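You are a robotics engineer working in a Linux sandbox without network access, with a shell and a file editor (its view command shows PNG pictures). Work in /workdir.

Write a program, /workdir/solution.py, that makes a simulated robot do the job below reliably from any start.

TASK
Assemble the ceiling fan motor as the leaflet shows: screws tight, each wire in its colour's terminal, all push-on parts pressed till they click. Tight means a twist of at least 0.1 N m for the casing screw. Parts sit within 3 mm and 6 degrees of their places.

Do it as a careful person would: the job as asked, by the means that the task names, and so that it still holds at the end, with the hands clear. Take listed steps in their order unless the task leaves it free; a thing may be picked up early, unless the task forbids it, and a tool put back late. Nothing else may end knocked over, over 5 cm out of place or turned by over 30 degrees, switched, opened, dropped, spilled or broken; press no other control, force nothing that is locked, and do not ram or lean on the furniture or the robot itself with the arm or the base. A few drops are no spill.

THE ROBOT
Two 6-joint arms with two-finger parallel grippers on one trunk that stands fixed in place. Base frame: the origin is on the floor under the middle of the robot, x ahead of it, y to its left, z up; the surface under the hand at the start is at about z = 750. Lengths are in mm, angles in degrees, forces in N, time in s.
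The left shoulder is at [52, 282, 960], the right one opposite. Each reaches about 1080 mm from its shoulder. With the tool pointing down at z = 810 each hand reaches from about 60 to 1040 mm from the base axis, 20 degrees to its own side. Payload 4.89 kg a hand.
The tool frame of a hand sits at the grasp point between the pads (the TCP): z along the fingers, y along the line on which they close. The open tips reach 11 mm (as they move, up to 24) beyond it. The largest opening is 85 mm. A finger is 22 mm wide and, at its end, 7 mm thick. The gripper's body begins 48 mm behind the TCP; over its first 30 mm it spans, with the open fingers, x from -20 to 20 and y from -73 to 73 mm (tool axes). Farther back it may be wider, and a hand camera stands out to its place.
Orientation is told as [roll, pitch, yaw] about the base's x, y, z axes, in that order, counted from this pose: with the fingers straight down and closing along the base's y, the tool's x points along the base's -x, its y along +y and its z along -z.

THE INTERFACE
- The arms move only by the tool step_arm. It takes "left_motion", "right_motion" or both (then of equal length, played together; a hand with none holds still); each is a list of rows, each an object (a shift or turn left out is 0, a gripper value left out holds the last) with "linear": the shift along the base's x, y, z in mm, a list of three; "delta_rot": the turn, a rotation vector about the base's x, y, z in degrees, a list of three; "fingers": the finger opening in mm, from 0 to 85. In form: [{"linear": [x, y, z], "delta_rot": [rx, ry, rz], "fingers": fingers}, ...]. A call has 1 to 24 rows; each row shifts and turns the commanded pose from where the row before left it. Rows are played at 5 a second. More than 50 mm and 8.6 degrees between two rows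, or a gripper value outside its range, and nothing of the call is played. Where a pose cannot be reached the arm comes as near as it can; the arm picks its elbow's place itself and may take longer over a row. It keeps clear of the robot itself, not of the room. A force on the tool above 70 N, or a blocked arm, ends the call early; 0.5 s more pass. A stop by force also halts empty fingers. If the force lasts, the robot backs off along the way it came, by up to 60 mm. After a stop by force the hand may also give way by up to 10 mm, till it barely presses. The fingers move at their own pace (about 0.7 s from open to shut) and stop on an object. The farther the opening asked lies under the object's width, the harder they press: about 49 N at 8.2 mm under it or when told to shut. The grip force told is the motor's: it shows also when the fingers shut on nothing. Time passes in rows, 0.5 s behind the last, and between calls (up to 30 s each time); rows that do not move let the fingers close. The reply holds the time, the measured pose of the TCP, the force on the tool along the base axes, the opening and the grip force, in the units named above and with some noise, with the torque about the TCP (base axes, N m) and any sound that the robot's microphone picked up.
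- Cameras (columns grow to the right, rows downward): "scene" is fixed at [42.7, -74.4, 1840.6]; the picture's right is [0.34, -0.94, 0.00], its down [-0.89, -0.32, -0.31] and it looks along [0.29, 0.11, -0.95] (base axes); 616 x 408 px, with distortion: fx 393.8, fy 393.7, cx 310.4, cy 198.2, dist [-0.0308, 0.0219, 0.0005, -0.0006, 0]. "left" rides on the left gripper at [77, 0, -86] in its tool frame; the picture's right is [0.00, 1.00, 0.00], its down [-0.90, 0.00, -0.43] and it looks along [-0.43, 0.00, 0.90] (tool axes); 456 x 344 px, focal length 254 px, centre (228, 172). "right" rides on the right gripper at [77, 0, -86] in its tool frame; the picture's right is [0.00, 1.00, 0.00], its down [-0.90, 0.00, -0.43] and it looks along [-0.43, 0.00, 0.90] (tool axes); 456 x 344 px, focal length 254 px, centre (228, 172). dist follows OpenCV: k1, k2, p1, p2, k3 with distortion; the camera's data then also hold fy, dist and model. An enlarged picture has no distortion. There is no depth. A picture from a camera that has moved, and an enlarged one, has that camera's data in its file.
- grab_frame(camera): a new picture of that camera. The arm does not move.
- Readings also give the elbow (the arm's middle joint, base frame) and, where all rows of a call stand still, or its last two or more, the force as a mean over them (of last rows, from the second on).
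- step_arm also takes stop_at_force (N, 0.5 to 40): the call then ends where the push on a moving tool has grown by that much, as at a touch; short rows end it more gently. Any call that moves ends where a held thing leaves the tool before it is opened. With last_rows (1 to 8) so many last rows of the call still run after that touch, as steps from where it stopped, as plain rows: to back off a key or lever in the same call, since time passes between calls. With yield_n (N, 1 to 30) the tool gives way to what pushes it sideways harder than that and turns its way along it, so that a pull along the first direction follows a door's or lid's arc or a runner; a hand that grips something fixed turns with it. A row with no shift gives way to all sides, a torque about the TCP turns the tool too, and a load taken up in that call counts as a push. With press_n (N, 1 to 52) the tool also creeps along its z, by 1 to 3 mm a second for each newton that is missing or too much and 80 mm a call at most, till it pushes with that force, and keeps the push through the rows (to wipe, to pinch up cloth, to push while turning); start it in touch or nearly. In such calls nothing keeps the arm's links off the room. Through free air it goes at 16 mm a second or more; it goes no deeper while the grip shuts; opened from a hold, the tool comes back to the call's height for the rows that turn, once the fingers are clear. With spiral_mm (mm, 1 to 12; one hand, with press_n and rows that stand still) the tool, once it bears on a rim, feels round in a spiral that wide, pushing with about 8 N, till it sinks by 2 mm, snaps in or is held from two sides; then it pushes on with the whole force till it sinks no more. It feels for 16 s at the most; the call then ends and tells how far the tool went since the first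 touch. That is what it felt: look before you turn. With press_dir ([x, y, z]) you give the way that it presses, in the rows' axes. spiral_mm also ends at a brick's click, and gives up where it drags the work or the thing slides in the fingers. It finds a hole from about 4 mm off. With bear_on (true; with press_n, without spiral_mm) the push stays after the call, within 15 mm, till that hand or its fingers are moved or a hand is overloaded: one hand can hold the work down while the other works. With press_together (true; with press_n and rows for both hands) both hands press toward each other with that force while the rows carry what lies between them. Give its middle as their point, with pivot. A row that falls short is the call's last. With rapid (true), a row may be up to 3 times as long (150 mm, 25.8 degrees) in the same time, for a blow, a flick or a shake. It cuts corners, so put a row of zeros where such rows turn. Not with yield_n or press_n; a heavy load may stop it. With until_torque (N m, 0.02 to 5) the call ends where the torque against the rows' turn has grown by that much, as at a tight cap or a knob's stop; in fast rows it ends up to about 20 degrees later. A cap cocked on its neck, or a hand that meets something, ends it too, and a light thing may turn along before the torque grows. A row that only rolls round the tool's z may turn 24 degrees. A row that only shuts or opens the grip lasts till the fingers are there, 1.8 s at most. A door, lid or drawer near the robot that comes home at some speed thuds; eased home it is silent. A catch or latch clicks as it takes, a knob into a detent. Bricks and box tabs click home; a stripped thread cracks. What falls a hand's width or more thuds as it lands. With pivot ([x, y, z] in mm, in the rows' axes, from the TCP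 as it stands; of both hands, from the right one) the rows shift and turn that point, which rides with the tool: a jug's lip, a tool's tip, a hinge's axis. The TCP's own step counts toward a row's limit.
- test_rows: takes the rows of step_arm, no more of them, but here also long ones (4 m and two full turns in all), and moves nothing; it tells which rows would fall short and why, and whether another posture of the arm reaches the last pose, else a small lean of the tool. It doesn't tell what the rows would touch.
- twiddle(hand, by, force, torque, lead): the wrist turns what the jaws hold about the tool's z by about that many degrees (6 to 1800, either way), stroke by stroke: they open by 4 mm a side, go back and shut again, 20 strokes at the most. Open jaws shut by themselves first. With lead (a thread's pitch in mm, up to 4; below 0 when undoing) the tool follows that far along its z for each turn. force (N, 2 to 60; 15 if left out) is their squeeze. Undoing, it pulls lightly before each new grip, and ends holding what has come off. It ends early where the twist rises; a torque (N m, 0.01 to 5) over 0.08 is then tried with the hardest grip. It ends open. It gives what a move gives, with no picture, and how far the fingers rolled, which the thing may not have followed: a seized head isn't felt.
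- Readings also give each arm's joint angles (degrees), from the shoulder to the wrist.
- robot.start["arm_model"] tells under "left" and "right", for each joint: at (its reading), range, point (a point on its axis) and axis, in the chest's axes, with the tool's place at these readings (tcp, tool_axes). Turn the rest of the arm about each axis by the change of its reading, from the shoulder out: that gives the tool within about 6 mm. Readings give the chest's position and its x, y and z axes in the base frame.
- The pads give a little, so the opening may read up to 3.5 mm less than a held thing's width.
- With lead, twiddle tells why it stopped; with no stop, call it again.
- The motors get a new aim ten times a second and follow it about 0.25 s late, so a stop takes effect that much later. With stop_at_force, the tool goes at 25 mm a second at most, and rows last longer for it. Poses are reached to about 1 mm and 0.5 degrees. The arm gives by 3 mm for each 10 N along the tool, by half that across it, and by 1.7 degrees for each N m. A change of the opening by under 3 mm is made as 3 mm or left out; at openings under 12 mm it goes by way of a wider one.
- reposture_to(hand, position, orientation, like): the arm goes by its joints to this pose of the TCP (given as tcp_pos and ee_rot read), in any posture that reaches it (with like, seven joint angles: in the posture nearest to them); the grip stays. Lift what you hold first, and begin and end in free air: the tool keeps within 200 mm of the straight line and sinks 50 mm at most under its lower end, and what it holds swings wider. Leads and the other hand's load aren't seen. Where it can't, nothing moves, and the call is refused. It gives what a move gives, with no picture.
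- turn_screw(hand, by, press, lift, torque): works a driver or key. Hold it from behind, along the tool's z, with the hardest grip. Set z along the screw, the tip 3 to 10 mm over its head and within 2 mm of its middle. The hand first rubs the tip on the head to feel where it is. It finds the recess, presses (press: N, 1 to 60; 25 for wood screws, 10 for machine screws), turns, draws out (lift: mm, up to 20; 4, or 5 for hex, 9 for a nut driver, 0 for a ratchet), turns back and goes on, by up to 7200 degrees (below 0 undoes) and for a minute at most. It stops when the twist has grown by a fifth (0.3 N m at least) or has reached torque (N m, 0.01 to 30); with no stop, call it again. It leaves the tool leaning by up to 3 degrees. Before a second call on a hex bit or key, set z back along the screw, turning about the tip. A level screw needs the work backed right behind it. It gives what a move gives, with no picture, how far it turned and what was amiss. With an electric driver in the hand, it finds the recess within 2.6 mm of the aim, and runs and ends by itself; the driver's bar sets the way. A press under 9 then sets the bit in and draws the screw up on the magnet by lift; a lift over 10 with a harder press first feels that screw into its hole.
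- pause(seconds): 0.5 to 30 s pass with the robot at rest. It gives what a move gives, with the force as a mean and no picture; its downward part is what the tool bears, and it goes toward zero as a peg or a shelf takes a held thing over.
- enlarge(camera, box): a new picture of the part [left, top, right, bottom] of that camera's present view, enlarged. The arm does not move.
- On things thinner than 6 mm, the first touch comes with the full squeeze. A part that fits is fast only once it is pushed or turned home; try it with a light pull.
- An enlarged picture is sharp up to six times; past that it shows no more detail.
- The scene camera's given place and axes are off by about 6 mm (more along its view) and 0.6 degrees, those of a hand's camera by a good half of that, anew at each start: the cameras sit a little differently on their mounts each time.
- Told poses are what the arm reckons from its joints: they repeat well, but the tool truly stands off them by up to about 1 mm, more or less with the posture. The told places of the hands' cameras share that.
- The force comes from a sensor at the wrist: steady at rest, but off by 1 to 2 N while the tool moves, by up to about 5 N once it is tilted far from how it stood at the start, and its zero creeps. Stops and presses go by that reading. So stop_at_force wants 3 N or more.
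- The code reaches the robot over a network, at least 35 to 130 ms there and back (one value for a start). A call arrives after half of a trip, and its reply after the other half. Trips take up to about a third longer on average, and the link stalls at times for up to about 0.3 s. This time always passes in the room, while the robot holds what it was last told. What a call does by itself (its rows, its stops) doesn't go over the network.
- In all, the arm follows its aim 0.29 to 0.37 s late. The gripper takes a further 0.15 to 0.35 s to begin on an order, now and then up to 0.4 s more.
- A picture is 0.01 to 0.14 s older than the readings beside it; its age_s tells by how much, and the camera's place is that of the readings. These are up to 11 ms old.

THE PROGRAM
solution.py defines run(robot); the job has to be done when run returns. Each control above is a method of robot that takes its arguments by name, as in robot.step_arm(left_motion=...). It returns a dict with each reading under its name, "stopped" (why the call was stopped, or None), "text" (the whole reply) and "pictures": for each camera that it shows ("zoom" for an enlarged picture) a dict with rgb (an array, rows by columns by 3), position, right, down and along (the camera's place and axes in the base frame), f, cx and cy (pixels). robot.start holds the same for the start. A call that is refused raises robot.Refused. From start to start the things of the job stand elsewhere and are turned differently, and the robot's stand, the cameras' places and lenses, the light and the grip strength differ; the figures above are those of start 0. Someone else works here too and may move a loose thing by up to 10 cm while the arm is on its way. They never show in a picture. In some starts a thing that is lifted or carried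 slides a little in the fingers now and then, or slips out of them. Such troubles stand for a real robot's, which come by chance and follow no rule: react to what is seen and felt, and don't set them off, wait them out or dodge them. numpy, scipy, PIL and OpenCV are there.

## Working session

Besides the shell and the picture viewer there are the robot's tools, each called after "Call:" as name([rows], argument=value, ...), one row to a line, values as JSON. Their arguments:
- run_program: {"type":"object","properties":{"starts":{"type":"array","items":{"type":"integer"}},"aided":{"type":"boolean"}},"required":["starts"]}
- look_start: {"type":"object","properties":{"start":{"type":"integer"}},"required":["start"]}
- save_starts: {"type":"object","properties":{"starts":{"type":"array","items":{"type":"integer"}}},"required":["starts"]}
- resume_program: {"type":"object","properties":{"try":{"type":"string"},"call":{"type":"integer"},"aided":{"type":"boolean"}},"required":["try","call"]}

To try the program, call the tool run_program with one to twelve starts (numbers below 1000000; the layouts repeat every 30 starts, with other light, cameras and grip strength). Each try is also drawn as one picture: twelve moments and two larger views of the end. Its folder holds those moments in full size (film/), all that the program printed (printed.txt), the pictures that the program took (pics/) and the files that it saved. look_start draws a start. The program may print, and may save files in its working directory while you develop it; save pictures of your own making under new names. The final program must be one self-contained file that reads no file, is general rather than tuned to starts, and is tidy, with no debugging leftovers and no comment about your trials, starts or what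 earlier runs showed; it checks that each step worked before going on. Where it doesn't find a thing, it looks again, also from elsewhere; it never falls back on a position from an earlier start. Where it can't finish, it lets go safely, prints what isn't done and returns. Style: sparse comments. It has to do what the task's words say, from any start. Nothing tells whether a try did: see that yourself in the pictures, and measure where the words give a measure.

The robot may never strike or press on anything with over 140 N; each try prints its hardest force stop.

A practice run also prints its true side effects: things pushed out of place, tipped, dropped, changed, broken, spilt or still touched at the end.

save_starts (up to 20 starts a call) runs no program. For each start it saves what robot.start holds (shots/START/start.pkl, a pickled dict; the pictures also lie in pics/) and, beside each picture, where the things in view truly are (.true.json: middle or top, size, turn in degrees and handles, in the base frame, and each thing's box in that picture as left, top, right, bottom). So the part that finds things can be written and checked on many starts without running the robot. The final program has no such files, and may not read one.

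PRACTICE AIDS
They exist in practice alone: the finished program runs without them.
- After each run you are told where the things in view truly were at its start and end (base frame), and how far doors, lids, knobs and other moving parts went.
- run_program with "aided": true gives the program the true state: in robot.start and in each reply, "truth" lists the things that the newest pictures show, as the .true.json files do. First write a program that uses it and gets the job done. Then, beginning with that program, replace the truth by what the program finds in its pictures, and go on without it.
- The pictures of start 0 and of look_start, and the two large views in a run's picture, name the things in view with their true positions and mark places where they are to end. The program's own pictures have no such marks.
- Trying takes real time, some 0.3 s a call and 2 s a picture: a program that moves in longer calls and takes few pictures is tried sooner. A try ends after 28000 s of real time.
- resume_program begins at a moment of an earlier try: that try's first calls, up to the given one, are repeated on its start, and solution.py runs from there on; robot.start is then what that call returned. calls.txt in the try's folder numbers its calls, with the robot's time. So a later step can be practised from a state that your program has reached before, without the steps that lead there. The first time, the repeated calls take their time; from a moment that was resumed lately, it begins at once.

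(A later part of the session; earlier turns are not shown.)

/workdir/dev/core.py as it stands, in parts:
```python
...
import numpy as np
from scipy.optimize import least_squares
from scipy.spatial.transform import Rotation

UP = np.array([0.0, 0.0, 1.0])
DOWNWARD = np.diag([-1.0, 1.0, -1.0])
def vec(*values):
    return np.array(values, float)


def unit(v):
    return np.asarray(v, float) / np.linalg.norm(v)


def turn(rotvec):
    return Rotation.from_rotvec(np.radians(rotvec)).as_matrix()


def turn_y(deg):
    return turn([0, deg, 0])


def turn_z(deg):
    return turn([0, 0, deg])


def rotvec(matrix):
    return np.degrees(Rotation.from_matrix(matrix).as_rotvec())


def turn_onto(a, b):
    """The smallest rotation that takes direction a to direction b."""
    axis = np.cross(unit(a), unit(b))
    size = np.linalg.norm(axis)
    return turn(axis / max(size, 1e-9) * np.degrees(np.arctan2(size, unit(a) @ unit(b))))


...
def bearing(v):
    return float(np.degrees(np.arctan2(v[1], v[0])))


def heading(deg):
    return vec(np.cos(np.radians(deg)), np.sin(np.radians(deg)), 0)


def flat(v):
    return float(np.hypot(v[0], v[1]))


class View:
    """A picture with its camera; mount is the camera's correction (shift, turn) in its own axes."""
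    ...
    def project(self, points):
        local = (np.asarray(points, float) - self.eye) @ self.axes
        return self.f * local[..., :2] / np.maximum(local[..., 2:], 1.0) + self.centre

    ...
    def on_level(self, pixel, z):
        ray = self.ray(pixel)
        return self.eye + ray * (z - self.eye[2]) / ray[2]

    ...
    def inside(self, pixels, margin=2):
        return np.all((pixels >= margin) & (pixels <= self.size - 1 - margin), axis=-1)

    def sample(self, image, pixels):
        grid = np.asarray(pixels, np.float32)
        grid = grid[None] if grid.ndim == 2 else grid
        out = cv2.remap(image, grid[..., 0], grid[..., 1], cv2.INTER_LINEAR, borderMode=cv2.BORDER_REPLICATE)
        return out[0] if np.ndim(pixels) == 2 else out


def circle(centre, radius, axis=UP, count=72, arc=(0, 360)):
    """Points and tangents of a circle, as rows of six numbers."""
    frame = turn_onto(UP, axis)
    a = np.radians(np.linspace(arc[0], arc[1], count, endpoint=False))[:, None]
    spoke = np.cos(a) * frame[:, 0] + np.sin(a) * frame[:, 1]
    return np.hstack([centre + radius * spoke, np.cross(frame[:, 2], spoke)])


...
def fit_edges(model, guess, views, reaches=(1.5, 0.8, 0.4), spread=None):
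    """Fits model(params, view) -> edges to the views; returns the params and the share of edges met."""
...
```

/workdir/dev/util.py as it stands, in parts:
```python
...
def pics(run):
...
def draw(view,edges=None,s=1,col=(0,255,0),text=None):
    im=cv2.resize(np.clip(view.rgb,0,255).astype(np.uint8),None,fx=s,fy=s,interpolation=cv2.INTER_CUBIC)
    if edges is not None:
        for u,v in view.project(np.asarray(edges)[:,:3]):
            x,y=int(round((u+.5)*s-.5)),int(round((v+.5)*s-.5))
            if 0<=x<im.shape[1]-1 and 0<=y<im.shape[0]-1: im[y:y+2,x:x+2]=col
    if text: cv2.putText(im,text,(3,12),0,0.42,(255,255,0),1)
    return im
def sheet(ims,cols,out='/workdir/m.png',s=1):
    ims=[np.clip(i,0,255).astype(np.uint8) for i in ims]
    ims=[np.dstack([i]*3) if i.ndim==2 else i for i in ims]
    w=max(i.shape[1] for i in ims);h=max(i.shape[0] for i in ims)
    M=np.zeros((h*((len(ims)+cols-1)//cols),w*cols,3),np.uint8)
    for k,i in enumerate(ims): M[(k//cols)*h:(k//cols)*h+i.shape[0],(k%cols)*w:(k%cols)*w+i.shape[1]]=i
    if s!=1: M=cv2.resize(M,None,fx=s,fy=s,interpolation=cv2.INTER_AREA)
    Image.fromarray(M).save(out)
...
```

View /workdir/runs/014_start0/film.png

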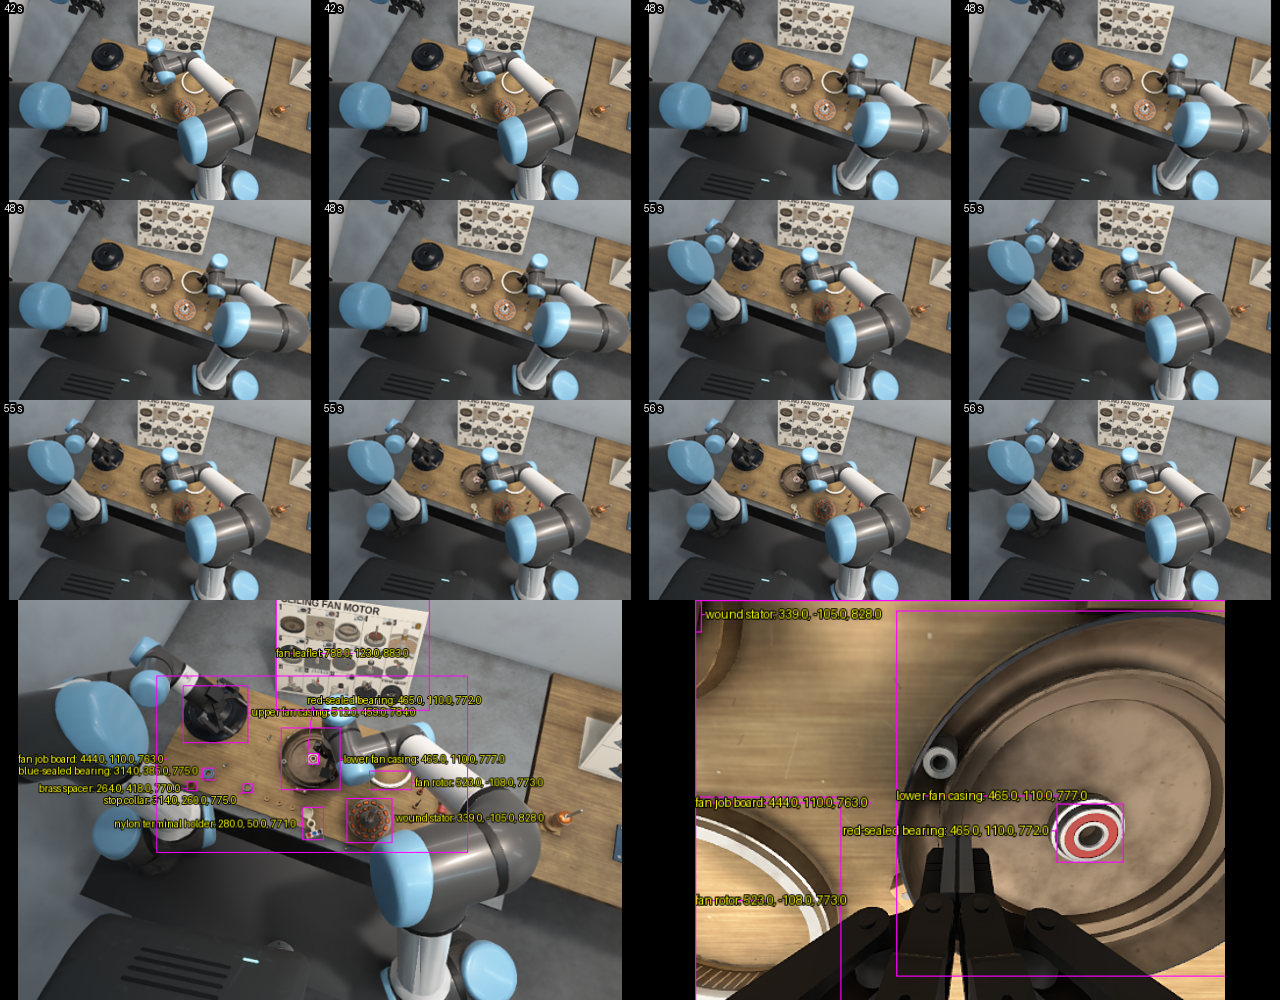

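```bash
cd /workdir
cat > dev/t2.py <<'E'
import sys,pickle; sys.path.insert(0,'/workdir/dev')
from core import *; from util import *
for s,px,cy in [(5,[(245,92),(300,90),(258,400),(420,82)],60),(4,[(113,95),(200,70),(290,40)],60),(3,[(50,72),(150,25)],-40),(1,[(178,47),(120,160),(100,220)],10)]:
    p=pickle.load(open(f'shots/{s}/start.pkl','rb'))['pictures']['scene']; v=View(p)
    print(s,'casing y',cy,[v.on_level(vec(*q),750).round() for q in px])
P=pics(5); ML=vec(-0.21,5.58,0.5,0.37,-0.13,0.02); MR=vec(-0.42,-0.89,-0.17,0.3,0.11,0.02)
def profile(k,m,c,z,rmax):
    v=View(P[k],m); rs=np.arange(1,rmax,0.1)
    def sc(z):
        e=np.stack([circle(vec(c[0],c[1],z),r,count=120) for r in rs]); 
        a=v.sample(v.log,v.project(e[...,:3])); return np.median(np.linalg.norm(a[2:]-a[:-2],axis=2),1)
    return rs[1:-1],sc(z)
ims=[]
def meas(name,ks,m,c,circs,tol=(1.2,.7,.4,.25)):
    V=[View(P[k],m) for k in ks]; out=[]; E=[]
    for z,r in circs:
        mod=lambda p,v:circle(p[:3],p[3],count=120)
        p,q=fit_edges(mod,[*c,z,r],V,tol); out.append(f'{p.round(2)} {q:.2f}'); E.append(mod(p,None))
    print(name,*out,sep='\n   ')
    for v in V: ims.append(draw(v,np.vstack(E)))
meas('lower',(5,8),ML,(464.2,110),[(793,95.5),(774,62),(778,75)],(2,1.2,.8))
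meas('boss',(5,8),ML,(464.2+87,110),[(793,6.3),(793,3.3)],(1.5,1,.6))
meas('upper',(19,22),ML,(512,459),[(765,101.3),(805,21),(805,18.5),(787,72)],(2,1.2,.8))
meas('blue',(33,36),ML,(314,385),[(781,15.2),(781,11.1),(781,17.1),(781,8.2)],(.8,.5,.3))
meas('collar',(40,43),ML,(314,260),[(780,12.4),(780,8.8)],(.8,.5,.3))
meas('spacer',(47,50),ML,(264,418),[(779,11.2),(779,8.7)],(.8,.5,.3))
meas('stand',(68,71),ML,(314,160),[(770,8),(770,3.6)],(1.2,.8,.4))
meas('rotor',(76,80),MR,(524,-105),[(783,71),(783,63),(780,74)],(2,1.2,.6))
meas('stator',(83,87),MR,(339,-105),[(889,6),(802,61),(805,11)],(2,1.2,.6))
meas('cap',(98,101),MR,(601,-279),[(779,10.1),(777,12)],(.8,.5,.3))
sheet(ims,5,s=.8)
E
python3 dev/t2.py
```

```text
5 casing y 60 [array([358., 688., 750.]), array([547., 676., 750.]), array([ 339., -395.,  750.]), array([982., 677., 750.])]
4 casing y 60 [array([320., 667., 750.]), array([582., 679., 750.]), array([922., 722., 750.])]
3 casing y -40 [array([330., 595., 750.]), array([635., 641., 750.])]
1 casing y 10 [array([987., 626., 750.]), array([443., 635., 750.]), array([245., 609., 750.])]
lower
   [463.88 110.05 793.91  95.6 ] 0.79
   [464.38 109.43 776.32  61.75] 0.37
   [464.13 109.5  777.59  75.24] 0.74
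boss
   [553.25 110.44 792.92   7.35] 0.97
   [552.78 110.39 793.09   2.31] 0.94
upper
   [509.55 458.3  768.4  100.55] 0.36
   [511.93 459.11 805.83  21.96] 0.75
   [511.96 458.85 806.46  18.63] 0.66
   [511.65 458.41 788.95  71.78] 0.29
blue
   [314.1  384.82 781.45  15.45] 0.99
   [314.09 384.81 781.51  11.43] 0.99
   [314.07 384.84 781.51  17.61] 0.97
   [313.95 384.89 781.09   8.45] 0.84
collar
   [314.28 259.93 780.11  12.94] 0.71
   [314.2  260.19 779.22   8.54] 0.81
spacer
   [264.24 418.2  779.11  11.84] 0.95
   [264.26 417.91 777.32   8.69] 0.70
stand
   [314.17 159.72 770.2    7.95] 0.14
   [314.14 159.95 769.41   3.03] 0.17
rotor
   [ 524.46 -104.86  783.1    72.26] 0.73
   [ 523.13 -104.35  782.52   63.18] 0.43
   [ 524.71 -105.59  778.06   73.92] 0.50
stator
   [ 338.85 -105.22  889.31    6.37] 0.92
   [ 338.89 -104.69  800.58   59.6 ] 0.35
   [ 338.82 -103.93  804.42   10.55] 0.42
cap
   [ 601.25 -278.99  779.07    9.98] 0.94
   [ 601.27 -278.99  776.96   11.89] 0.87
```

View /workdir/m.png

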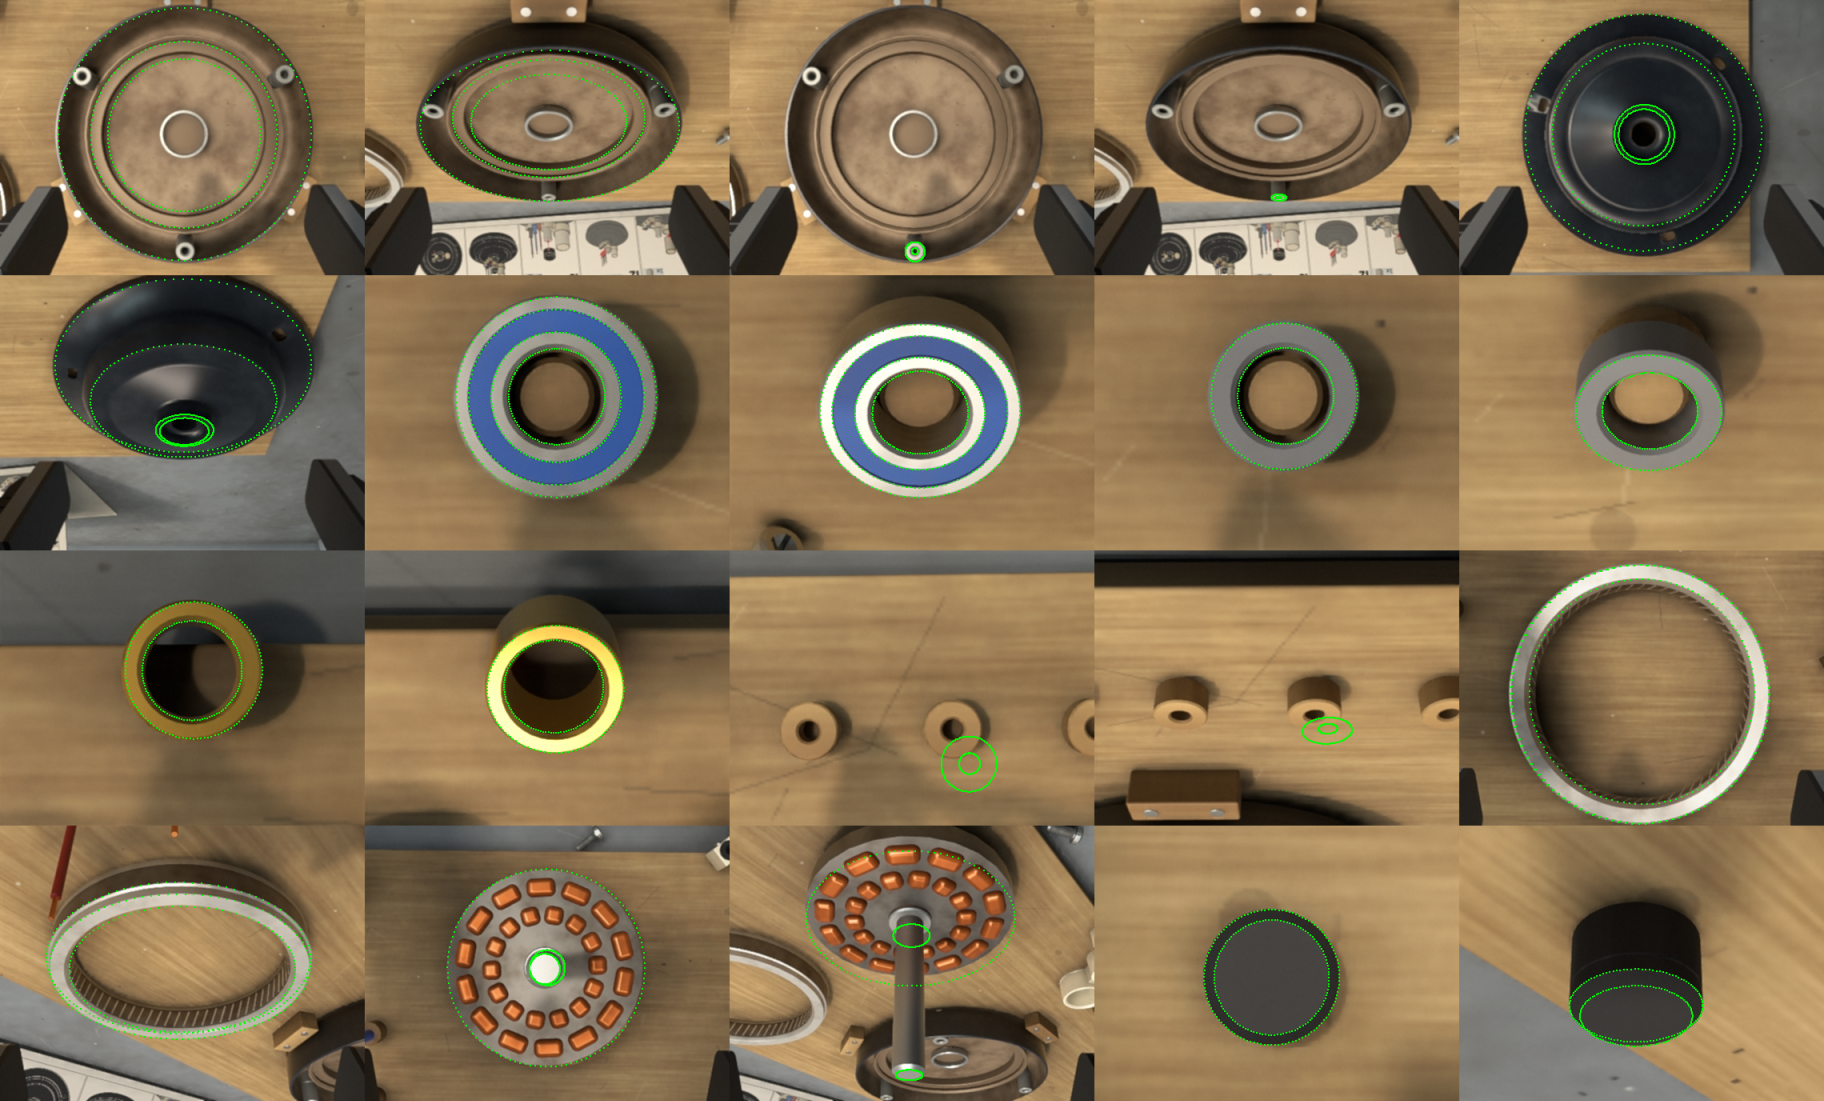

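```bash
cd /workdir
python3 - <<'E'
s=open('/workdir/dev/core.py').read()
s=s[:s.index('def circle(')]
s+='''class Pose:
    def __init__(self, at, axes=np.eye(3)):
        self.at, self.axes = np.array(at, float), np.array(axes, float)

    @property
    def axis(self):
        return self.axes[:, 2]

    @property
    def tilt(self):
        return float(np.degrees(np.arccos(np.clip(self.axes[2, 2], -1, 1))))

    @property
    def yaw(self):
        return bearing((turn_onto(self.axis, UP) @ self.axes)[:, 0])

    def point(self, *local):
        return self.at + self.axes @ vec(*local)

    def local(self, point):
        return self.axes.T @ (point - self.at)

    def edges(self, edges):
        return np.hstack([edges[:, :3] @ self.axes.T + self.at, edges[:, 3:] @ self.axes.T])

    def nudged(self, change):
        return Pose(self.at + change[:3], turn(change[3:]) @ self.axes)

    def inverse(self):
        return Pose(-self.axes.T @ self.at, self.axes.T)

    def __matmul__(self, other):
        return Pose(self.point(*other.at), self.axes @ other.axes)


# A shape maps the eye's place to the edges seen from there: rows of point and tangent, in the part's axes.

def rim(radius, z=0.0, count=60, arc=(0, 360), at=(0, 0)):
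    a = np.radians(arc[0] + (np.arange(count) + 0.5) * (arc[1] - arc[0]) / count)
    c, s, zero = np.cos(a), np.sin(a), np.zeros(count)
    return np.stack([at[0] + radius * c, at[1] + radius * s, z + zero, -s, c, zero], 1)


def half_rim(eye, radius, z, count=24, near=True, width=75):
    middle = bearing(eye) + (0 if near else 180)
    return rim(radius, z, count, (middle - width, middle + width))


def line(a, b, count=12):
    a, b = np.asarray(a, float), np.asarray(b, float)
    t = (np.arange(count)[:, None] + 0.5) / count
    return np.hstack([a + t * (b - a), np.tile(unit(b - a), (count, 1))])


def flanks(eye, radius, z0, z1, count=12):
    """The two outlines of a cylinder."""
    swing = np.degrees(np.arccos(min(radius / max(flat(eye), 1e-6), 1.0)))
    spokes = [radius * heading(bearing(eye) + side * swing) for side in (-1, 1)]
    return np.vstack([line(spoke + z0 * UP, spoke + z1 * UP, count) for spoke in spokes])


def rims(*circles):
    edges = np.vstack([rim(radius, z) for radius, z in circles])
    return lambda eye: edges


def trace(view, edges):
    pixels = view.project(edges[:, :3])
    along = view.project(edges[:, :3] + 0.05 * edges[:, 3:]) - pixels
    along /= np.linalg.norm(along, axis=1, keepdims=True) + 1e-12
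    return pixels, np.stack([along[:, 1], -along[:, 0]], 1)


def nearest_edges(view, edges, reach):
    """For each model point, the picture's edge within reach (pixels) across it, and how clear it is."""
    pixels, normals = trace(view, edges)
    offsets = np.arange(-np.ceil(reach) - 1.5, np.ceil(reach) + 1.6, 0.5)
    strip = view.sample(view.log, pixels[:, None] + offsets[None, :, None] * normals[:, None])
    slope = np.linalg.norm(strip[:, 2:] - strip[:, :-2], axis=2)
    offsets = offsets[1:-1]
    peak = (slope[:, 1:-1] >= slope[:, :-2]) & (slope[:, 1:-1] >= slope[:, 2:])
    merit = peak * np.sqrt(slope[:, 1:-1]) * np.exp(-(offsets[1:-1] / reach) ** 2)
    rows, best = np.arange(len(pixels)), merit.argmax(1) + 1
    before, at, after = slope[rows, best - 1], slope[rows, best], slope[rows, best + 1]
    shift = np.clip(0.25 * (after - before) / np.maximum(2 * at - before - after, 1e-6), -0.5, 0.5)
    weight = at ** 2 / (at ** 2 + 0.03 ** 2) * (merit.max(1) > 0) * view.inside(pixels)
    return pixels + (offsets[best] + shift)[:, None] * normals, normals, weight


def fit_pose(shape, guess, views, spread, reaches=(1.5, 0.8, 0.5)):
    """Moves the shape onto the views' edges; spread is the trust in the guess (mm, degrees, base axes).
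    Returns the pose and, for the worst view, the share of the shape's edges that were met."""
    change, spread = np.zeros(6), np.asarray(spread, float)
    for reach in reaches:
        pose = guess.nudged(change)
        seen = []
        for view in views:
            edges, scale = shape(pose.local(view.eye)), view.scale(pose.at)
            window = max(2.0, reach * scale)
            seen.append((view, edges, scale, window, *nearest_edges(view, pose.edges(edges), window)))

        def misses(trial):
            moved = guess.nudged(trial)
            return [((view.project(edges[:, :3] @ moved.axes.T + moved.at) - at) * normal).sum(1) / (0.3 * window)
                    for view, edges, _, window, at, normal, _ in seen]

        clarity = np.concatenate([entry[-1] for entry in seen])
        for _ in range(4):
            miss = np.concatenate(misses(change))
            slopes = np.stack([(np.concatenate(misses(change + 0.01 * e)) - miss) / 0.01 for e in np.eye(6)], 1)
            weighted = slopes.T * (0.25 * clarity / (1 + miss ** 2))
            change -= np.linalg.solve(weighted @ slopes + np.diag(spread ** -2), weighted @ miss + change / spread ** 2)
    shares = [np.mean(weight * (np.abs(miss) * 0.3 * window < max(0.9, 0.3 * scale)))
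              for miss, (_, _, scale, window, _, _, weight) in zip(misses(change), seen)]
    return guess.nudged(change), float(min(shares))


class Sheet:
    """A view redrawn on the xy plane of a pose, half (mm) to each side, for matching shapes by edge direction."""

    def __init__(self, view, plane, half, grain):
        self.view, self.plane, self.grain = view, plane, grain
        self.middle = np.ceil(np.broadcast_to(half, 2) / grain).astype(int)
        x, y = np.meshgrid(*[np.arange(-n, n + 1) * grain for n in self.middle])
        pixels = view.project(plane.at + x[..., None] * plane.axes[:, 0] + y[..., None] * plane.axes[:, 1])
        blur = 0.5 * grain * view.scale(plane.at)
        self.log = view.sample(cv2.GaussianBlur(view.log, (0, 0), blur) if blur > 0.9 else view.log, pixels)
        self.valid = view.inside(pixels, 3)
        gx, gy = [cv2.Sobel(self.log, cv2.CV_32F, dx, 1 - dx, scale=0.125) for dx in (1, 0)]
        xx, yy, xy = (gx * gx).sum(2), (gy * gy).sum(2), (gx * gy).sum(2)
        self.field = np.dstack([xx - yy, 2 * xy]) * (self.valid / (xx + yy + 0.05 ** 2))[..., None].astype(np.float32)

    def spot(self, cell):
        return self.plane.point(*((np.asarray(cell) - self.middle) * self.grain), 0)

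    def cast(self, points):
        eye, local = self.plane.local(self.view.eye), (points - self.plane.at) @ self.plane.axes
        return (eye[:2] + (local[:, :2] - eye[:2]) * eye[2] / (eye[2] - local[:, 2:])) / self.grain

    def match(self, shape, pose):
        """For each cell, how well the shape fits when the pose is shifted from the plane's origin to that cell."""
        edges = pose.edges(shape(pose.local(self.view.eye)))
        cells = self.cast(edges[:, :3])
        along = self.cast(edges[:, :3] + 0.05 * edges[:, 3:]) - cells
        angle = 2 * np.arctan2(along[:, 1], along[:, 0])
        size = int(np.abs(cells).max()) + 3
        stencil = np.zeros((2 * size + 1, 2 * size + 1, 2), np.float32)
        low, part = np.floor(cells).astype(int) + size, cells - np.floor(cells)
        for dx, dy in np.ndindex(2, 2):
            weight = np.abs(1 - dx - part[:, 0]) * np.abs(1 - dy - part[:, 1]) / len(cells)
            np.add.at(stencil, (low[:, 1] + dy, low[:, 0] + dx), -np.stack([np.cos(angle), np.sin(angle)], 1) * weight[:, None])
        return sum(cv2.filter2D(self.field[..., i], -1, stencil[..., i], borderType=cv2.BORDER_CONSTANT) for i in (0, 1))


def search(shape, guess, view, radius, grain, depths=(0.0,), turns=(0.0,), normal=None):
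    """The best match of the shape within radius of the guess, trying shifts along the line of sight and turns."""
    normal = guess.axis if normal is None else normal
    sight = unit(guess.at - view.eye)
    extent = 1.15 * np.linalg.norm(shape(guess.local(view.eye))[:, :3], axis=1).max()
    best = (-1.0, guess)
    for depth in depths:
        sheet = Sheet(view, Pose(guess.at + depth * sight, turn_onto(UP, normal)), radius + extent, grain)
        rows, columns = np.indices(sheet.valid.shape)
        near = np.hypot(columns - sheet.middle[0], rows - sheet.middle[1]) * grain <= radius
        for angle in turns:
            axes = turn(angle * normal) @ guess.axes
            score = np.where(near, sheet.match(shape, Pose(sheet.plane.at, axes)), -1)
            row, column = np.unravel_index(score.argmax(), score.shape)
            if score[row, column] > best[0]:
                best = (float(score[row, column]), Pose(sheet.spot((column, row)), axes))
    return best[1], best[0]
'''
s=s.replace("from scipy.optimize import least_squares\n","from scipy.optimize import least_squares\n")
open('/workdir/dev/core.py','w').write(s)
E
cat > dev/arm.py <<'E'


CAMERA_AT = vec(77, 0, -86)
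CAMERA_LEAN = 25.55
CAMERA_AXES = np.array([[0, 1, 0], turn_y(-CAMERA_LEAN) @ [-1, 0, 0], turn_y(-CAMERA_LEAN) @ [0, 0, 1]]).T


class Trouble(Exception):
    """A step did not work out and may be tried again."""


class Stuck(Exception):
    """The job cannot go on."""


def tool(yaw=0.0, lean=0.0):
    """Tool axes; with lean > 0 the fingers point forward (along yaw) and the camera's side is low."""
    return turn_z(yaw) @ turn_y(-lean) @ DOWNWARD


def swing_and_yaw(axes):
    swing = turn_onto(-UP, axes[:, 2])
    return rotvec(swing), bearing(-(swing.T @ axes)[:, 0])


def tip_reach(opening):
    """How far the finger tips reach beyond the TCP."""
    return float(np.interp(opening, [0, 10, 22, 32, 42, 60, 72, 85], [24.1, 24.4, 24.1, 23.4, 22.4, 19.1, 15.8, 11]))


class Link:
    """The robot and its latest reply."""

    def __init__(self, robot):
        self.robot, self.reply = robot, robot.start

    def call(self, name, **arguments):
        self.reply = getattr(self.robot, name)(**arguments)
        return self.reply


class Arm:
    def __init__(self, link, side):
        self.link, self.side = link, side
        self.sign = 1 if side == "left" else -1
        self.mount = np.zeros(6)
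        self.aim = self.pose

    def reading(self, name):
        return self.link.reply[f"{self.side}_{name}"]

    @property
    def pose(self):
        turned = Rotation.from_euler("xyz", self.reading("ee_rot"), degrees=True).as_matrix()
        return Pose(self.reading("tcp_pos"), turned @ DOWNWARD)

    @property
    def force(self):
        return np.array(self.reading("force"), float)

    @property
    def opening(self):
        return float(self.reading("opening"))

    def play(self, rows, **options):
        """Plays rows and keeps track of the commanded pose."""
        reply = self.link.call("step_arm", **{f"{self.side}_motion": rows}, **options)
        for row in rows:
            self.aim = self.aim.nudged(np.append(row.get("linear", np.zeros(3)), row.get("delta_rot", np.zeros(3))))
        pose = self.pose
        if options or reply["stopped"]:
            way = sum(np.array(row.get("linear", np.zeros(3))) for row in rows)
            way = unit(way) if np.any(way) else pose.axis
            self.aim.at += way * ((pose.at - self.aim.at) @ way)
        if np.linalg.norm(self.aim.at - pose.at) > 2 or np.linalg.norm(rotvec(self.aim.axes @ pose.axes.T)) > 1.5:
            self.aim = pose
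        return reply

    def rows(self, goals, pace=45.0):
        """Rows through the goals; the wrist unwinds rather than taking the short way round."""
        rows, last = [], self.aim
        for goal in goals:
            (swing0, yaw0), (swing1, yaw1) = swing_and_yaw(last.axes), swing_and_yaw(goal.axes)
            angle = np.hypot(np.linalg.norm(swing1 - swing0), yaw1 - yaw0)
            angle += 0.5 * abs(yaw1 - yaw0) * np.radians(np.linalg.norm(swing1 - swing0))
            shift = goal.at - last.at
            count = int(np.ceil(max(np.linalg.norm(shift) / pace, angle / 8.2) - 1e-3))
            axes = last.axes
            for t in np.arange(1, count + 1) / max(count, 1):
                following = turn(swing0 + t * (swing1 - swing0)) @ tool(yaw0 + t * (yaw1 - yaw0))
                rows.append({"linear": (shift / count).tolist(), "delta_rot": rotvec(following @ axes.T).tolist()})
                axes = following
            last = goal
        return rows

    def move(self, *goals, pace=45.0, fingers=None, rest=0, **options):
        """Moves through the goals; tells whether no call was stopped."""
        rows = self.rows(goals, pace) + [{} for _ in range(rest)] or [{}]
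        if fingers is not None:
            rows[0]["fingers"] = float(fingers)
        return not any(self.play(rows[i:i + 24], **options)["stopped"] for i in range(0, len(rows), 24))

    def shifted(self, shift):
        return Pose(self.aim.at + shift, self.aim.axes)

    def reaches(self, *goals):
        rows, last = [], self.aim
        for goal in goals:
            (swing0, yaw0), (swing1, yaw1) = swing_and_yaw(last.axes), swing_and_yaw(goal.axes)
            halfway = Pose((last.at + goal.at) / 2, turn((swing0 + swing1) / 2) @ tool((yaw0 + yaw1) / 2))
            for step in (halfway, goal):
                rows.append({"linear": (step.at - last.at).tolist(), "delta_rot": rotvec(step.axes @ last.axes.T).tolist()})
                last = step
        return "short" not in self.link.robot.test_rows(**{f"{self.side}_motion": rows})["text"]

    def roll(self, degrees):
        count = int(np.ceil(abs(degrees) / 23))
        self.play([{"delta_rot": (-self.aim.axis * degrees / count).tolist()}] * count + [{}] * 2)

    def grip(self, opening):
        self.play([{"fingers": float(opening)}])

    def touch(self, shift, force=5.0, pace=2.0):
        """Moves by shift until something is felt; tells whether it was."""
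        return not self.move(self.shifted(shift), pace=pace, stop_at_force=force)

    def press(self, force, rows=5, **options):
        return self.play([{}] * rows, press_n=force, **options)

    def picture(self):
        return View(self.link.robot.grab_frame(camera=self.side)["pictures"][self.side], self.mount)

    def enlarged(self, middle, half_height):
        half = vec(456 / 344, 1) * np.clip(half_height, 24, 171)
        middle = np.clip(middle, half, vec(456, 344) - half)
        box = [float(v) for v in (*(middle - half), *(middle + half))]
        return View(self.link.robot.enlarge(camera=self.side, box=box)["pictures"]["zoom"], self.mount)

    def close_up(self, point, height):
        """An enlarged picture that covers height (mm) around the point."""
        local = turn(self.mount[3:]).T @ (CAMERA_AXES.T @ (self.pose.local(point) - CAMERA_AT) - self.mount[:3])
        distance = np.linalg.norm(local)
        return self.enlarged(vec(228, 172) + 253.5 * local[:2] / local[2], 127 * height * distance ** 0.5 / local[2] ** 1.5)


def viewpoint(point, distance, yaw=0.0, lean=0.0, slant=CAMERA_LEAN):
    """The tool pose that shows the point from that distance, slant degrees off the tool's axis."""
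    axes = tool(yaw, lean)
    return Pose(point - axes @ (CAMERA_AT + distance * turn_y(-slant) @ UP), axes)
E
cat > dev/setup.py <<'E'


TABLE_DROP = 12.0
SEAT_HEIGHT = 11.2
SEAT = rims((18.9, 0), (17.05, 0))
LOWER_CASING = rims((95.6, 20.3), (75.2, 4.4), (61.8, 1), (18.9, 0), (17.0, 0))


def bosses(eye):
    return np.vstack([rim(radius, 19.8, 20, at=89 * heading(angle)[:2]) for angle in (0, 120, 240) for radius in (7.0, 3.0)])


def find_casing(arm):
    """Roughly where the bearing seat of the lower casing is."""
    for x, y in ((470, 50), (470, 250), (470, -150), (620, 50), (340, 50)):
        arm.move(viewpoint(vec(x, y, 773), 430, lean=-15, slant=15), fingers=85, rest=1)
        view = arm.picture()
        seat, score = search(LOWER_CASING, Pose([x, y, 773]), view, 260, 2.0, depths=(-30, -15, 0, 15, 30))
        if score > 0.4:
            return seat.at
    raise Stuck("the lower casing is not to be seen")


def calibrate(arm, seat):
    """Finds the camera's true mount from views of the bearing seat; returns the seat as this arm reckons it."""
    sightings = []

    def sight():
        view = arm.close_up(seat, 70)
        found, _ = search(SEAT, Pose(seat), view, 16, 0.35, depths=np.arange(-12, 13, 3.0))
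        found, share = fit_pose(SEAT, found, [view], (3, 3, 6, 0.3, 0.3, 0.3), (0.7, 0.5, 0.4))
        if share > 0.6:
            sightings.append((view.told, (found.at - view.eye) @ view.axes))

    arm.move(Pose(seat + 200 * UP, tool()), Pose(seat + 65 * UP, tool()), fingers=85, rest=2)
    sight()
    for degrees in (110, -220):
        arm.roll(degrees)
        sight()
    arm.roll(110)
    for goal in (viewpoint(seat, 190, lean=28), viewpoint(seat, 300, slant=2), viewpoint(seat, 190, lean=-28, slant=5),
                 Pose(seat + [20, 80 * arm.sign, 80], tool())):
        arm.move(goal, rest=2)
        sight()

    def residuals(x):
        out = [x[3:6] / 3.5, x[6:] / 0.35]
        for (eye, axes), seen in sightings:
            miss = turn(x[6:]).T @ (axes.T @ (x[:3] - eye) - x[3:6]) - seen
            along = miss @ unit(seen)
            out += [(miss - along * unit(seen)) / 0.15, [along / 1.5]]
        return np.concatenate(out)

    if len(sightings) < 6:
        raise Trouble("too few clear views of the bearing seat")
    solved = least_squares(residuals, np.append(seat, np.zeros(6)), loss="soft_l1", f_scale=1.5, x_scale=1.0)
    print("CAL", arm.side, solved.x.round(2), len(sightings), np.abs(solved.fun[6:]).reshape(-1, 4).max(1).round(1))  # DEV
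    if np.sort(np.abs(solved.fun[6:]))[-5] > 3:
        raise Trouble("the views of the bearing seat disagree")
    arm.mount = solved.x[3:]
    return solved.x[:3]
E
cat > dev/dbg.py <<'E'


import pickle, time
def show(a, tag=''):
    r=a.link.reply; h=a.side
    extra=[l[:200] for l in r['text'].split('\n') if not l.startswith(('left_','right_','left joints','right joints','chest','t:'))]
    print(f"{tag:12s} t{r['t']} p{r[h+'_tcp_pos']} r{r[h+'_ee_rot']} F{r[h+'_force']} T{r[h+'_ft_torque']} op{r[h+'_opening']}".replace(', ',','),*[e for e in extra if 'changed by as much' not in e], 'TOUCH' if 'changed by as much' in r['text'] else '')
class Spy:
    def __init__(s,robot): s.robot=robot; s.start=robot.start; s.Refused=robot.Refused; s.truth=[]; s.log=[]; s.tag=''; s.n=0
    def __getattr__(s,name):
        def f(**k):
            r=getattr(s.robot,name)(**k); s.n+=1
            if r.get('pictures'):
                s.truth=r.get('truth',[])
                for p in r['pictures'].values():
                    q=dict(p); q['rgb']=cv2.imencode('.png',np.asarray(p['rgb']))[1]; q.update(tag=s.tag,truth=s.truth,cam=k.get('camera'),n=s.n); s.log.append(q)
            return r
        return f
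E
cat > dev/e7.py <<'E'
def run(robot):
    robot=Spy(robot); k=Link(robot); L=Arm(k,'left'); R=Arm(k,'right'); T={}
    def note():
        for t in robot.truth:
            key=t['name'] if 'screw' not in t['name'] or 'driver' in t['name'] else (t['name'],round(t['centre'][0]/15),round(t['centre'][1]/15))
            T[key]=t
    R.move(Pose([480,-380,1180],tool()),fingers=85)
    robot.tag='find'; seat=find_casing(L); print('seat',seat); note()
    park=lambda a:a.move(Pose([a.aim.at[0],a.aim.at[1],max(a.aim.at[2],1000)],tool()),Pose([500,seat[1]+a.sign*380,1200],tool()))
    seats={}
    for a in (L,R):
        robot.tag='cal'; seat=seats[a.side]=calibrate(a,seat)
        C=seat-SEAT_HEIGHT*UP
        a.move(viewpoint(seat,260,slant=8),rest=2); robot.tag='lower'; a.close_up(seat,230); note()
        for x in (55,-150):
            a.move(viewpoint(C+[x,a.sign*220,0],380,lean=-14,slant=14),rest=1); robot.tag='survey'
            for u in (114,342):
                a.enlarged(vec(u,114),92); note()
        park(a)
    for key,t in sorted(T.items(),key=lambda kv:kv[1]['centre'][1]):
        n=t['name']
        if any(w in n for w in ('leaflet','board','lower')) or abs(t['centre'][1]-C[1])>500: continue
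        P=vec(*t['centre'][:2],t['foot_top_z'][1])
        a=L if P[1]>C[1] and flat(P-[60,420,0])>290 and P[1]<C[1]+410 or flat(P-[60,-420,0])<290 else R
        b=R if a is L else L
        if b.aim.at[2]<1190: park(b)
        size={'rotor':180,'upper':240,'stator':170,'holder':115,'driver':230,'wire':100,'capac':75}; size=next((v for w,v in size.items() if w in n),55)
        if 'stator' in n or 'wire' in n: P[2]=t['centre'][2]
        dist=max(175,size*1.25)
        A=viewpoint(P,dist,slant=3 if size<120 else 12); B=viewpoint(P,dist,slant=CAMERA_LEAN if size<120 else 30)
        hi=max(940,A.at[2]) if np.linalg.norm((a.aim.at-A.at)[:2])>150 else max(A.at[2],a.aim.at[2],930 if 'stator' in n or a.aim.at[2]>900 else 0)
        a.move(Pose([*a.aim.at[:2],max(hi,a.aim.at[2])],tool()),Pose([*A.at[:2],hi],tool()),A,rest=2)
        robot.tag=n+' A'; a.close_up(P,size); robot.log[-1]['P']=P
        a.move(B,rest=2); robot.tag=n+' B'; a.close_up(P,size); robot.log[-1]['P']=P
        if np.linalg.norm(a.pose.at-B.at)>3: print('short',n,a.side,a.pose.at,B.at)
    pickle.dump(dict(log=robot.log,mount={'left':L.mount,'right':R.mount},seats=seats,T=list(T.values())),open('data.pkl','wb'))
E
cat > dev/t3.py <<'E'
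import sys,time; sys.path.insert(0,'/workdir/dev')
from util import *
for f in ('core','arm','setup'): exec(open(f'/workdir/dev/{f}.py').read())
P=pics(6); ks=[k for k in P if isinstance(k,int)]
for k in ks[8:]:
    v=View(P[k]); t=time.time()
    f,sc=search(SEAT,Pose([464,110,773]),v,16,0.35,depths=np.arange(-12,13,3.)); t1=time.time()
    g,sh=fit_pose(SEAT,f,[v],(3,3,6,.3,.3,.3),(.7,.5,.4)); print(f.at,round(sc,2),g.at,round(sh,2),round(t1-t,2),round(time.time()-t1,2))
v=View(pics(5)[5]); f,sc=search(LOWER_CASING,Pose([440,90,773]),v,100,2.0,depths=(-30,-15,0,15,30)); print(f.at,sc)
E
python3 dev/t3.py; cat dev/core.py dev/arm.py dev/setup.py dev/dbg.py dev/e7.py > solution.py
```

```text
[456.92 110.32 778.44] 0.99 [456.96 110.39 778.57] 1.0 0.11 0.0
[459.92 103.94 778.43] 0.97 [459.98 103.96 778.7 ] 0.99 0.1 0.0
[460.92 116.4  778.42] 0.98 [460.93 116.33 778.59] 1.0 0.1 0.0
[467.03 103.6  778.43] 0.85 [466.99 103.48 778.43] 0.92 0.1 0.0
[468.05 115.72 778.43] 0.98 [468.1  115.73 778.52] 0.99 0.1 0.0
[459.72 109.97 782.  ] 0.97 [459.84 110.12 781.03] 0.99 0.1 0.0
[457.97 110.69 778.44] 0.98 [457.31 110.84 779.72] 0.99 0.1 0.0
[454.51 110.7  777.24] 0.89 [455.51 110.63 776.15] 0.94 0.1 0.0
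[465.2  110.   775.73] 0.99 [465.48 110.05 775.13] 1.0 0.1 0.0
[464.76 111.02 775.73] 0.97 [464.9  111.32 774.72] 0.99 0.1 0.0
[464.77 109.7  775.72] 0.98 [464.95 109.09 774.71] 1.0 0.1 0.0
[463.57 110.29 775.72] 0.84 [463.41 111.03 774.62] 0.9 0.1 0.0
[463.95 109.34 775.72] 0.96 [463.63 108.96 774.85] 0.99 0.1 0.0
[466.1 110.  773. ] 0.98 [466.19 110.07 773.91] 1.0 0.1 0.0
[465.88 109.66 775.72] 0.98 [465.76 109.84 776.17] 1.0 0.1 0.0
[465.39 110.02 775.13] 0.89 [464.8  109.94 775.68] 0.96 0.1 0.0
[460. 112. 773.] 0.8077672719955444
```

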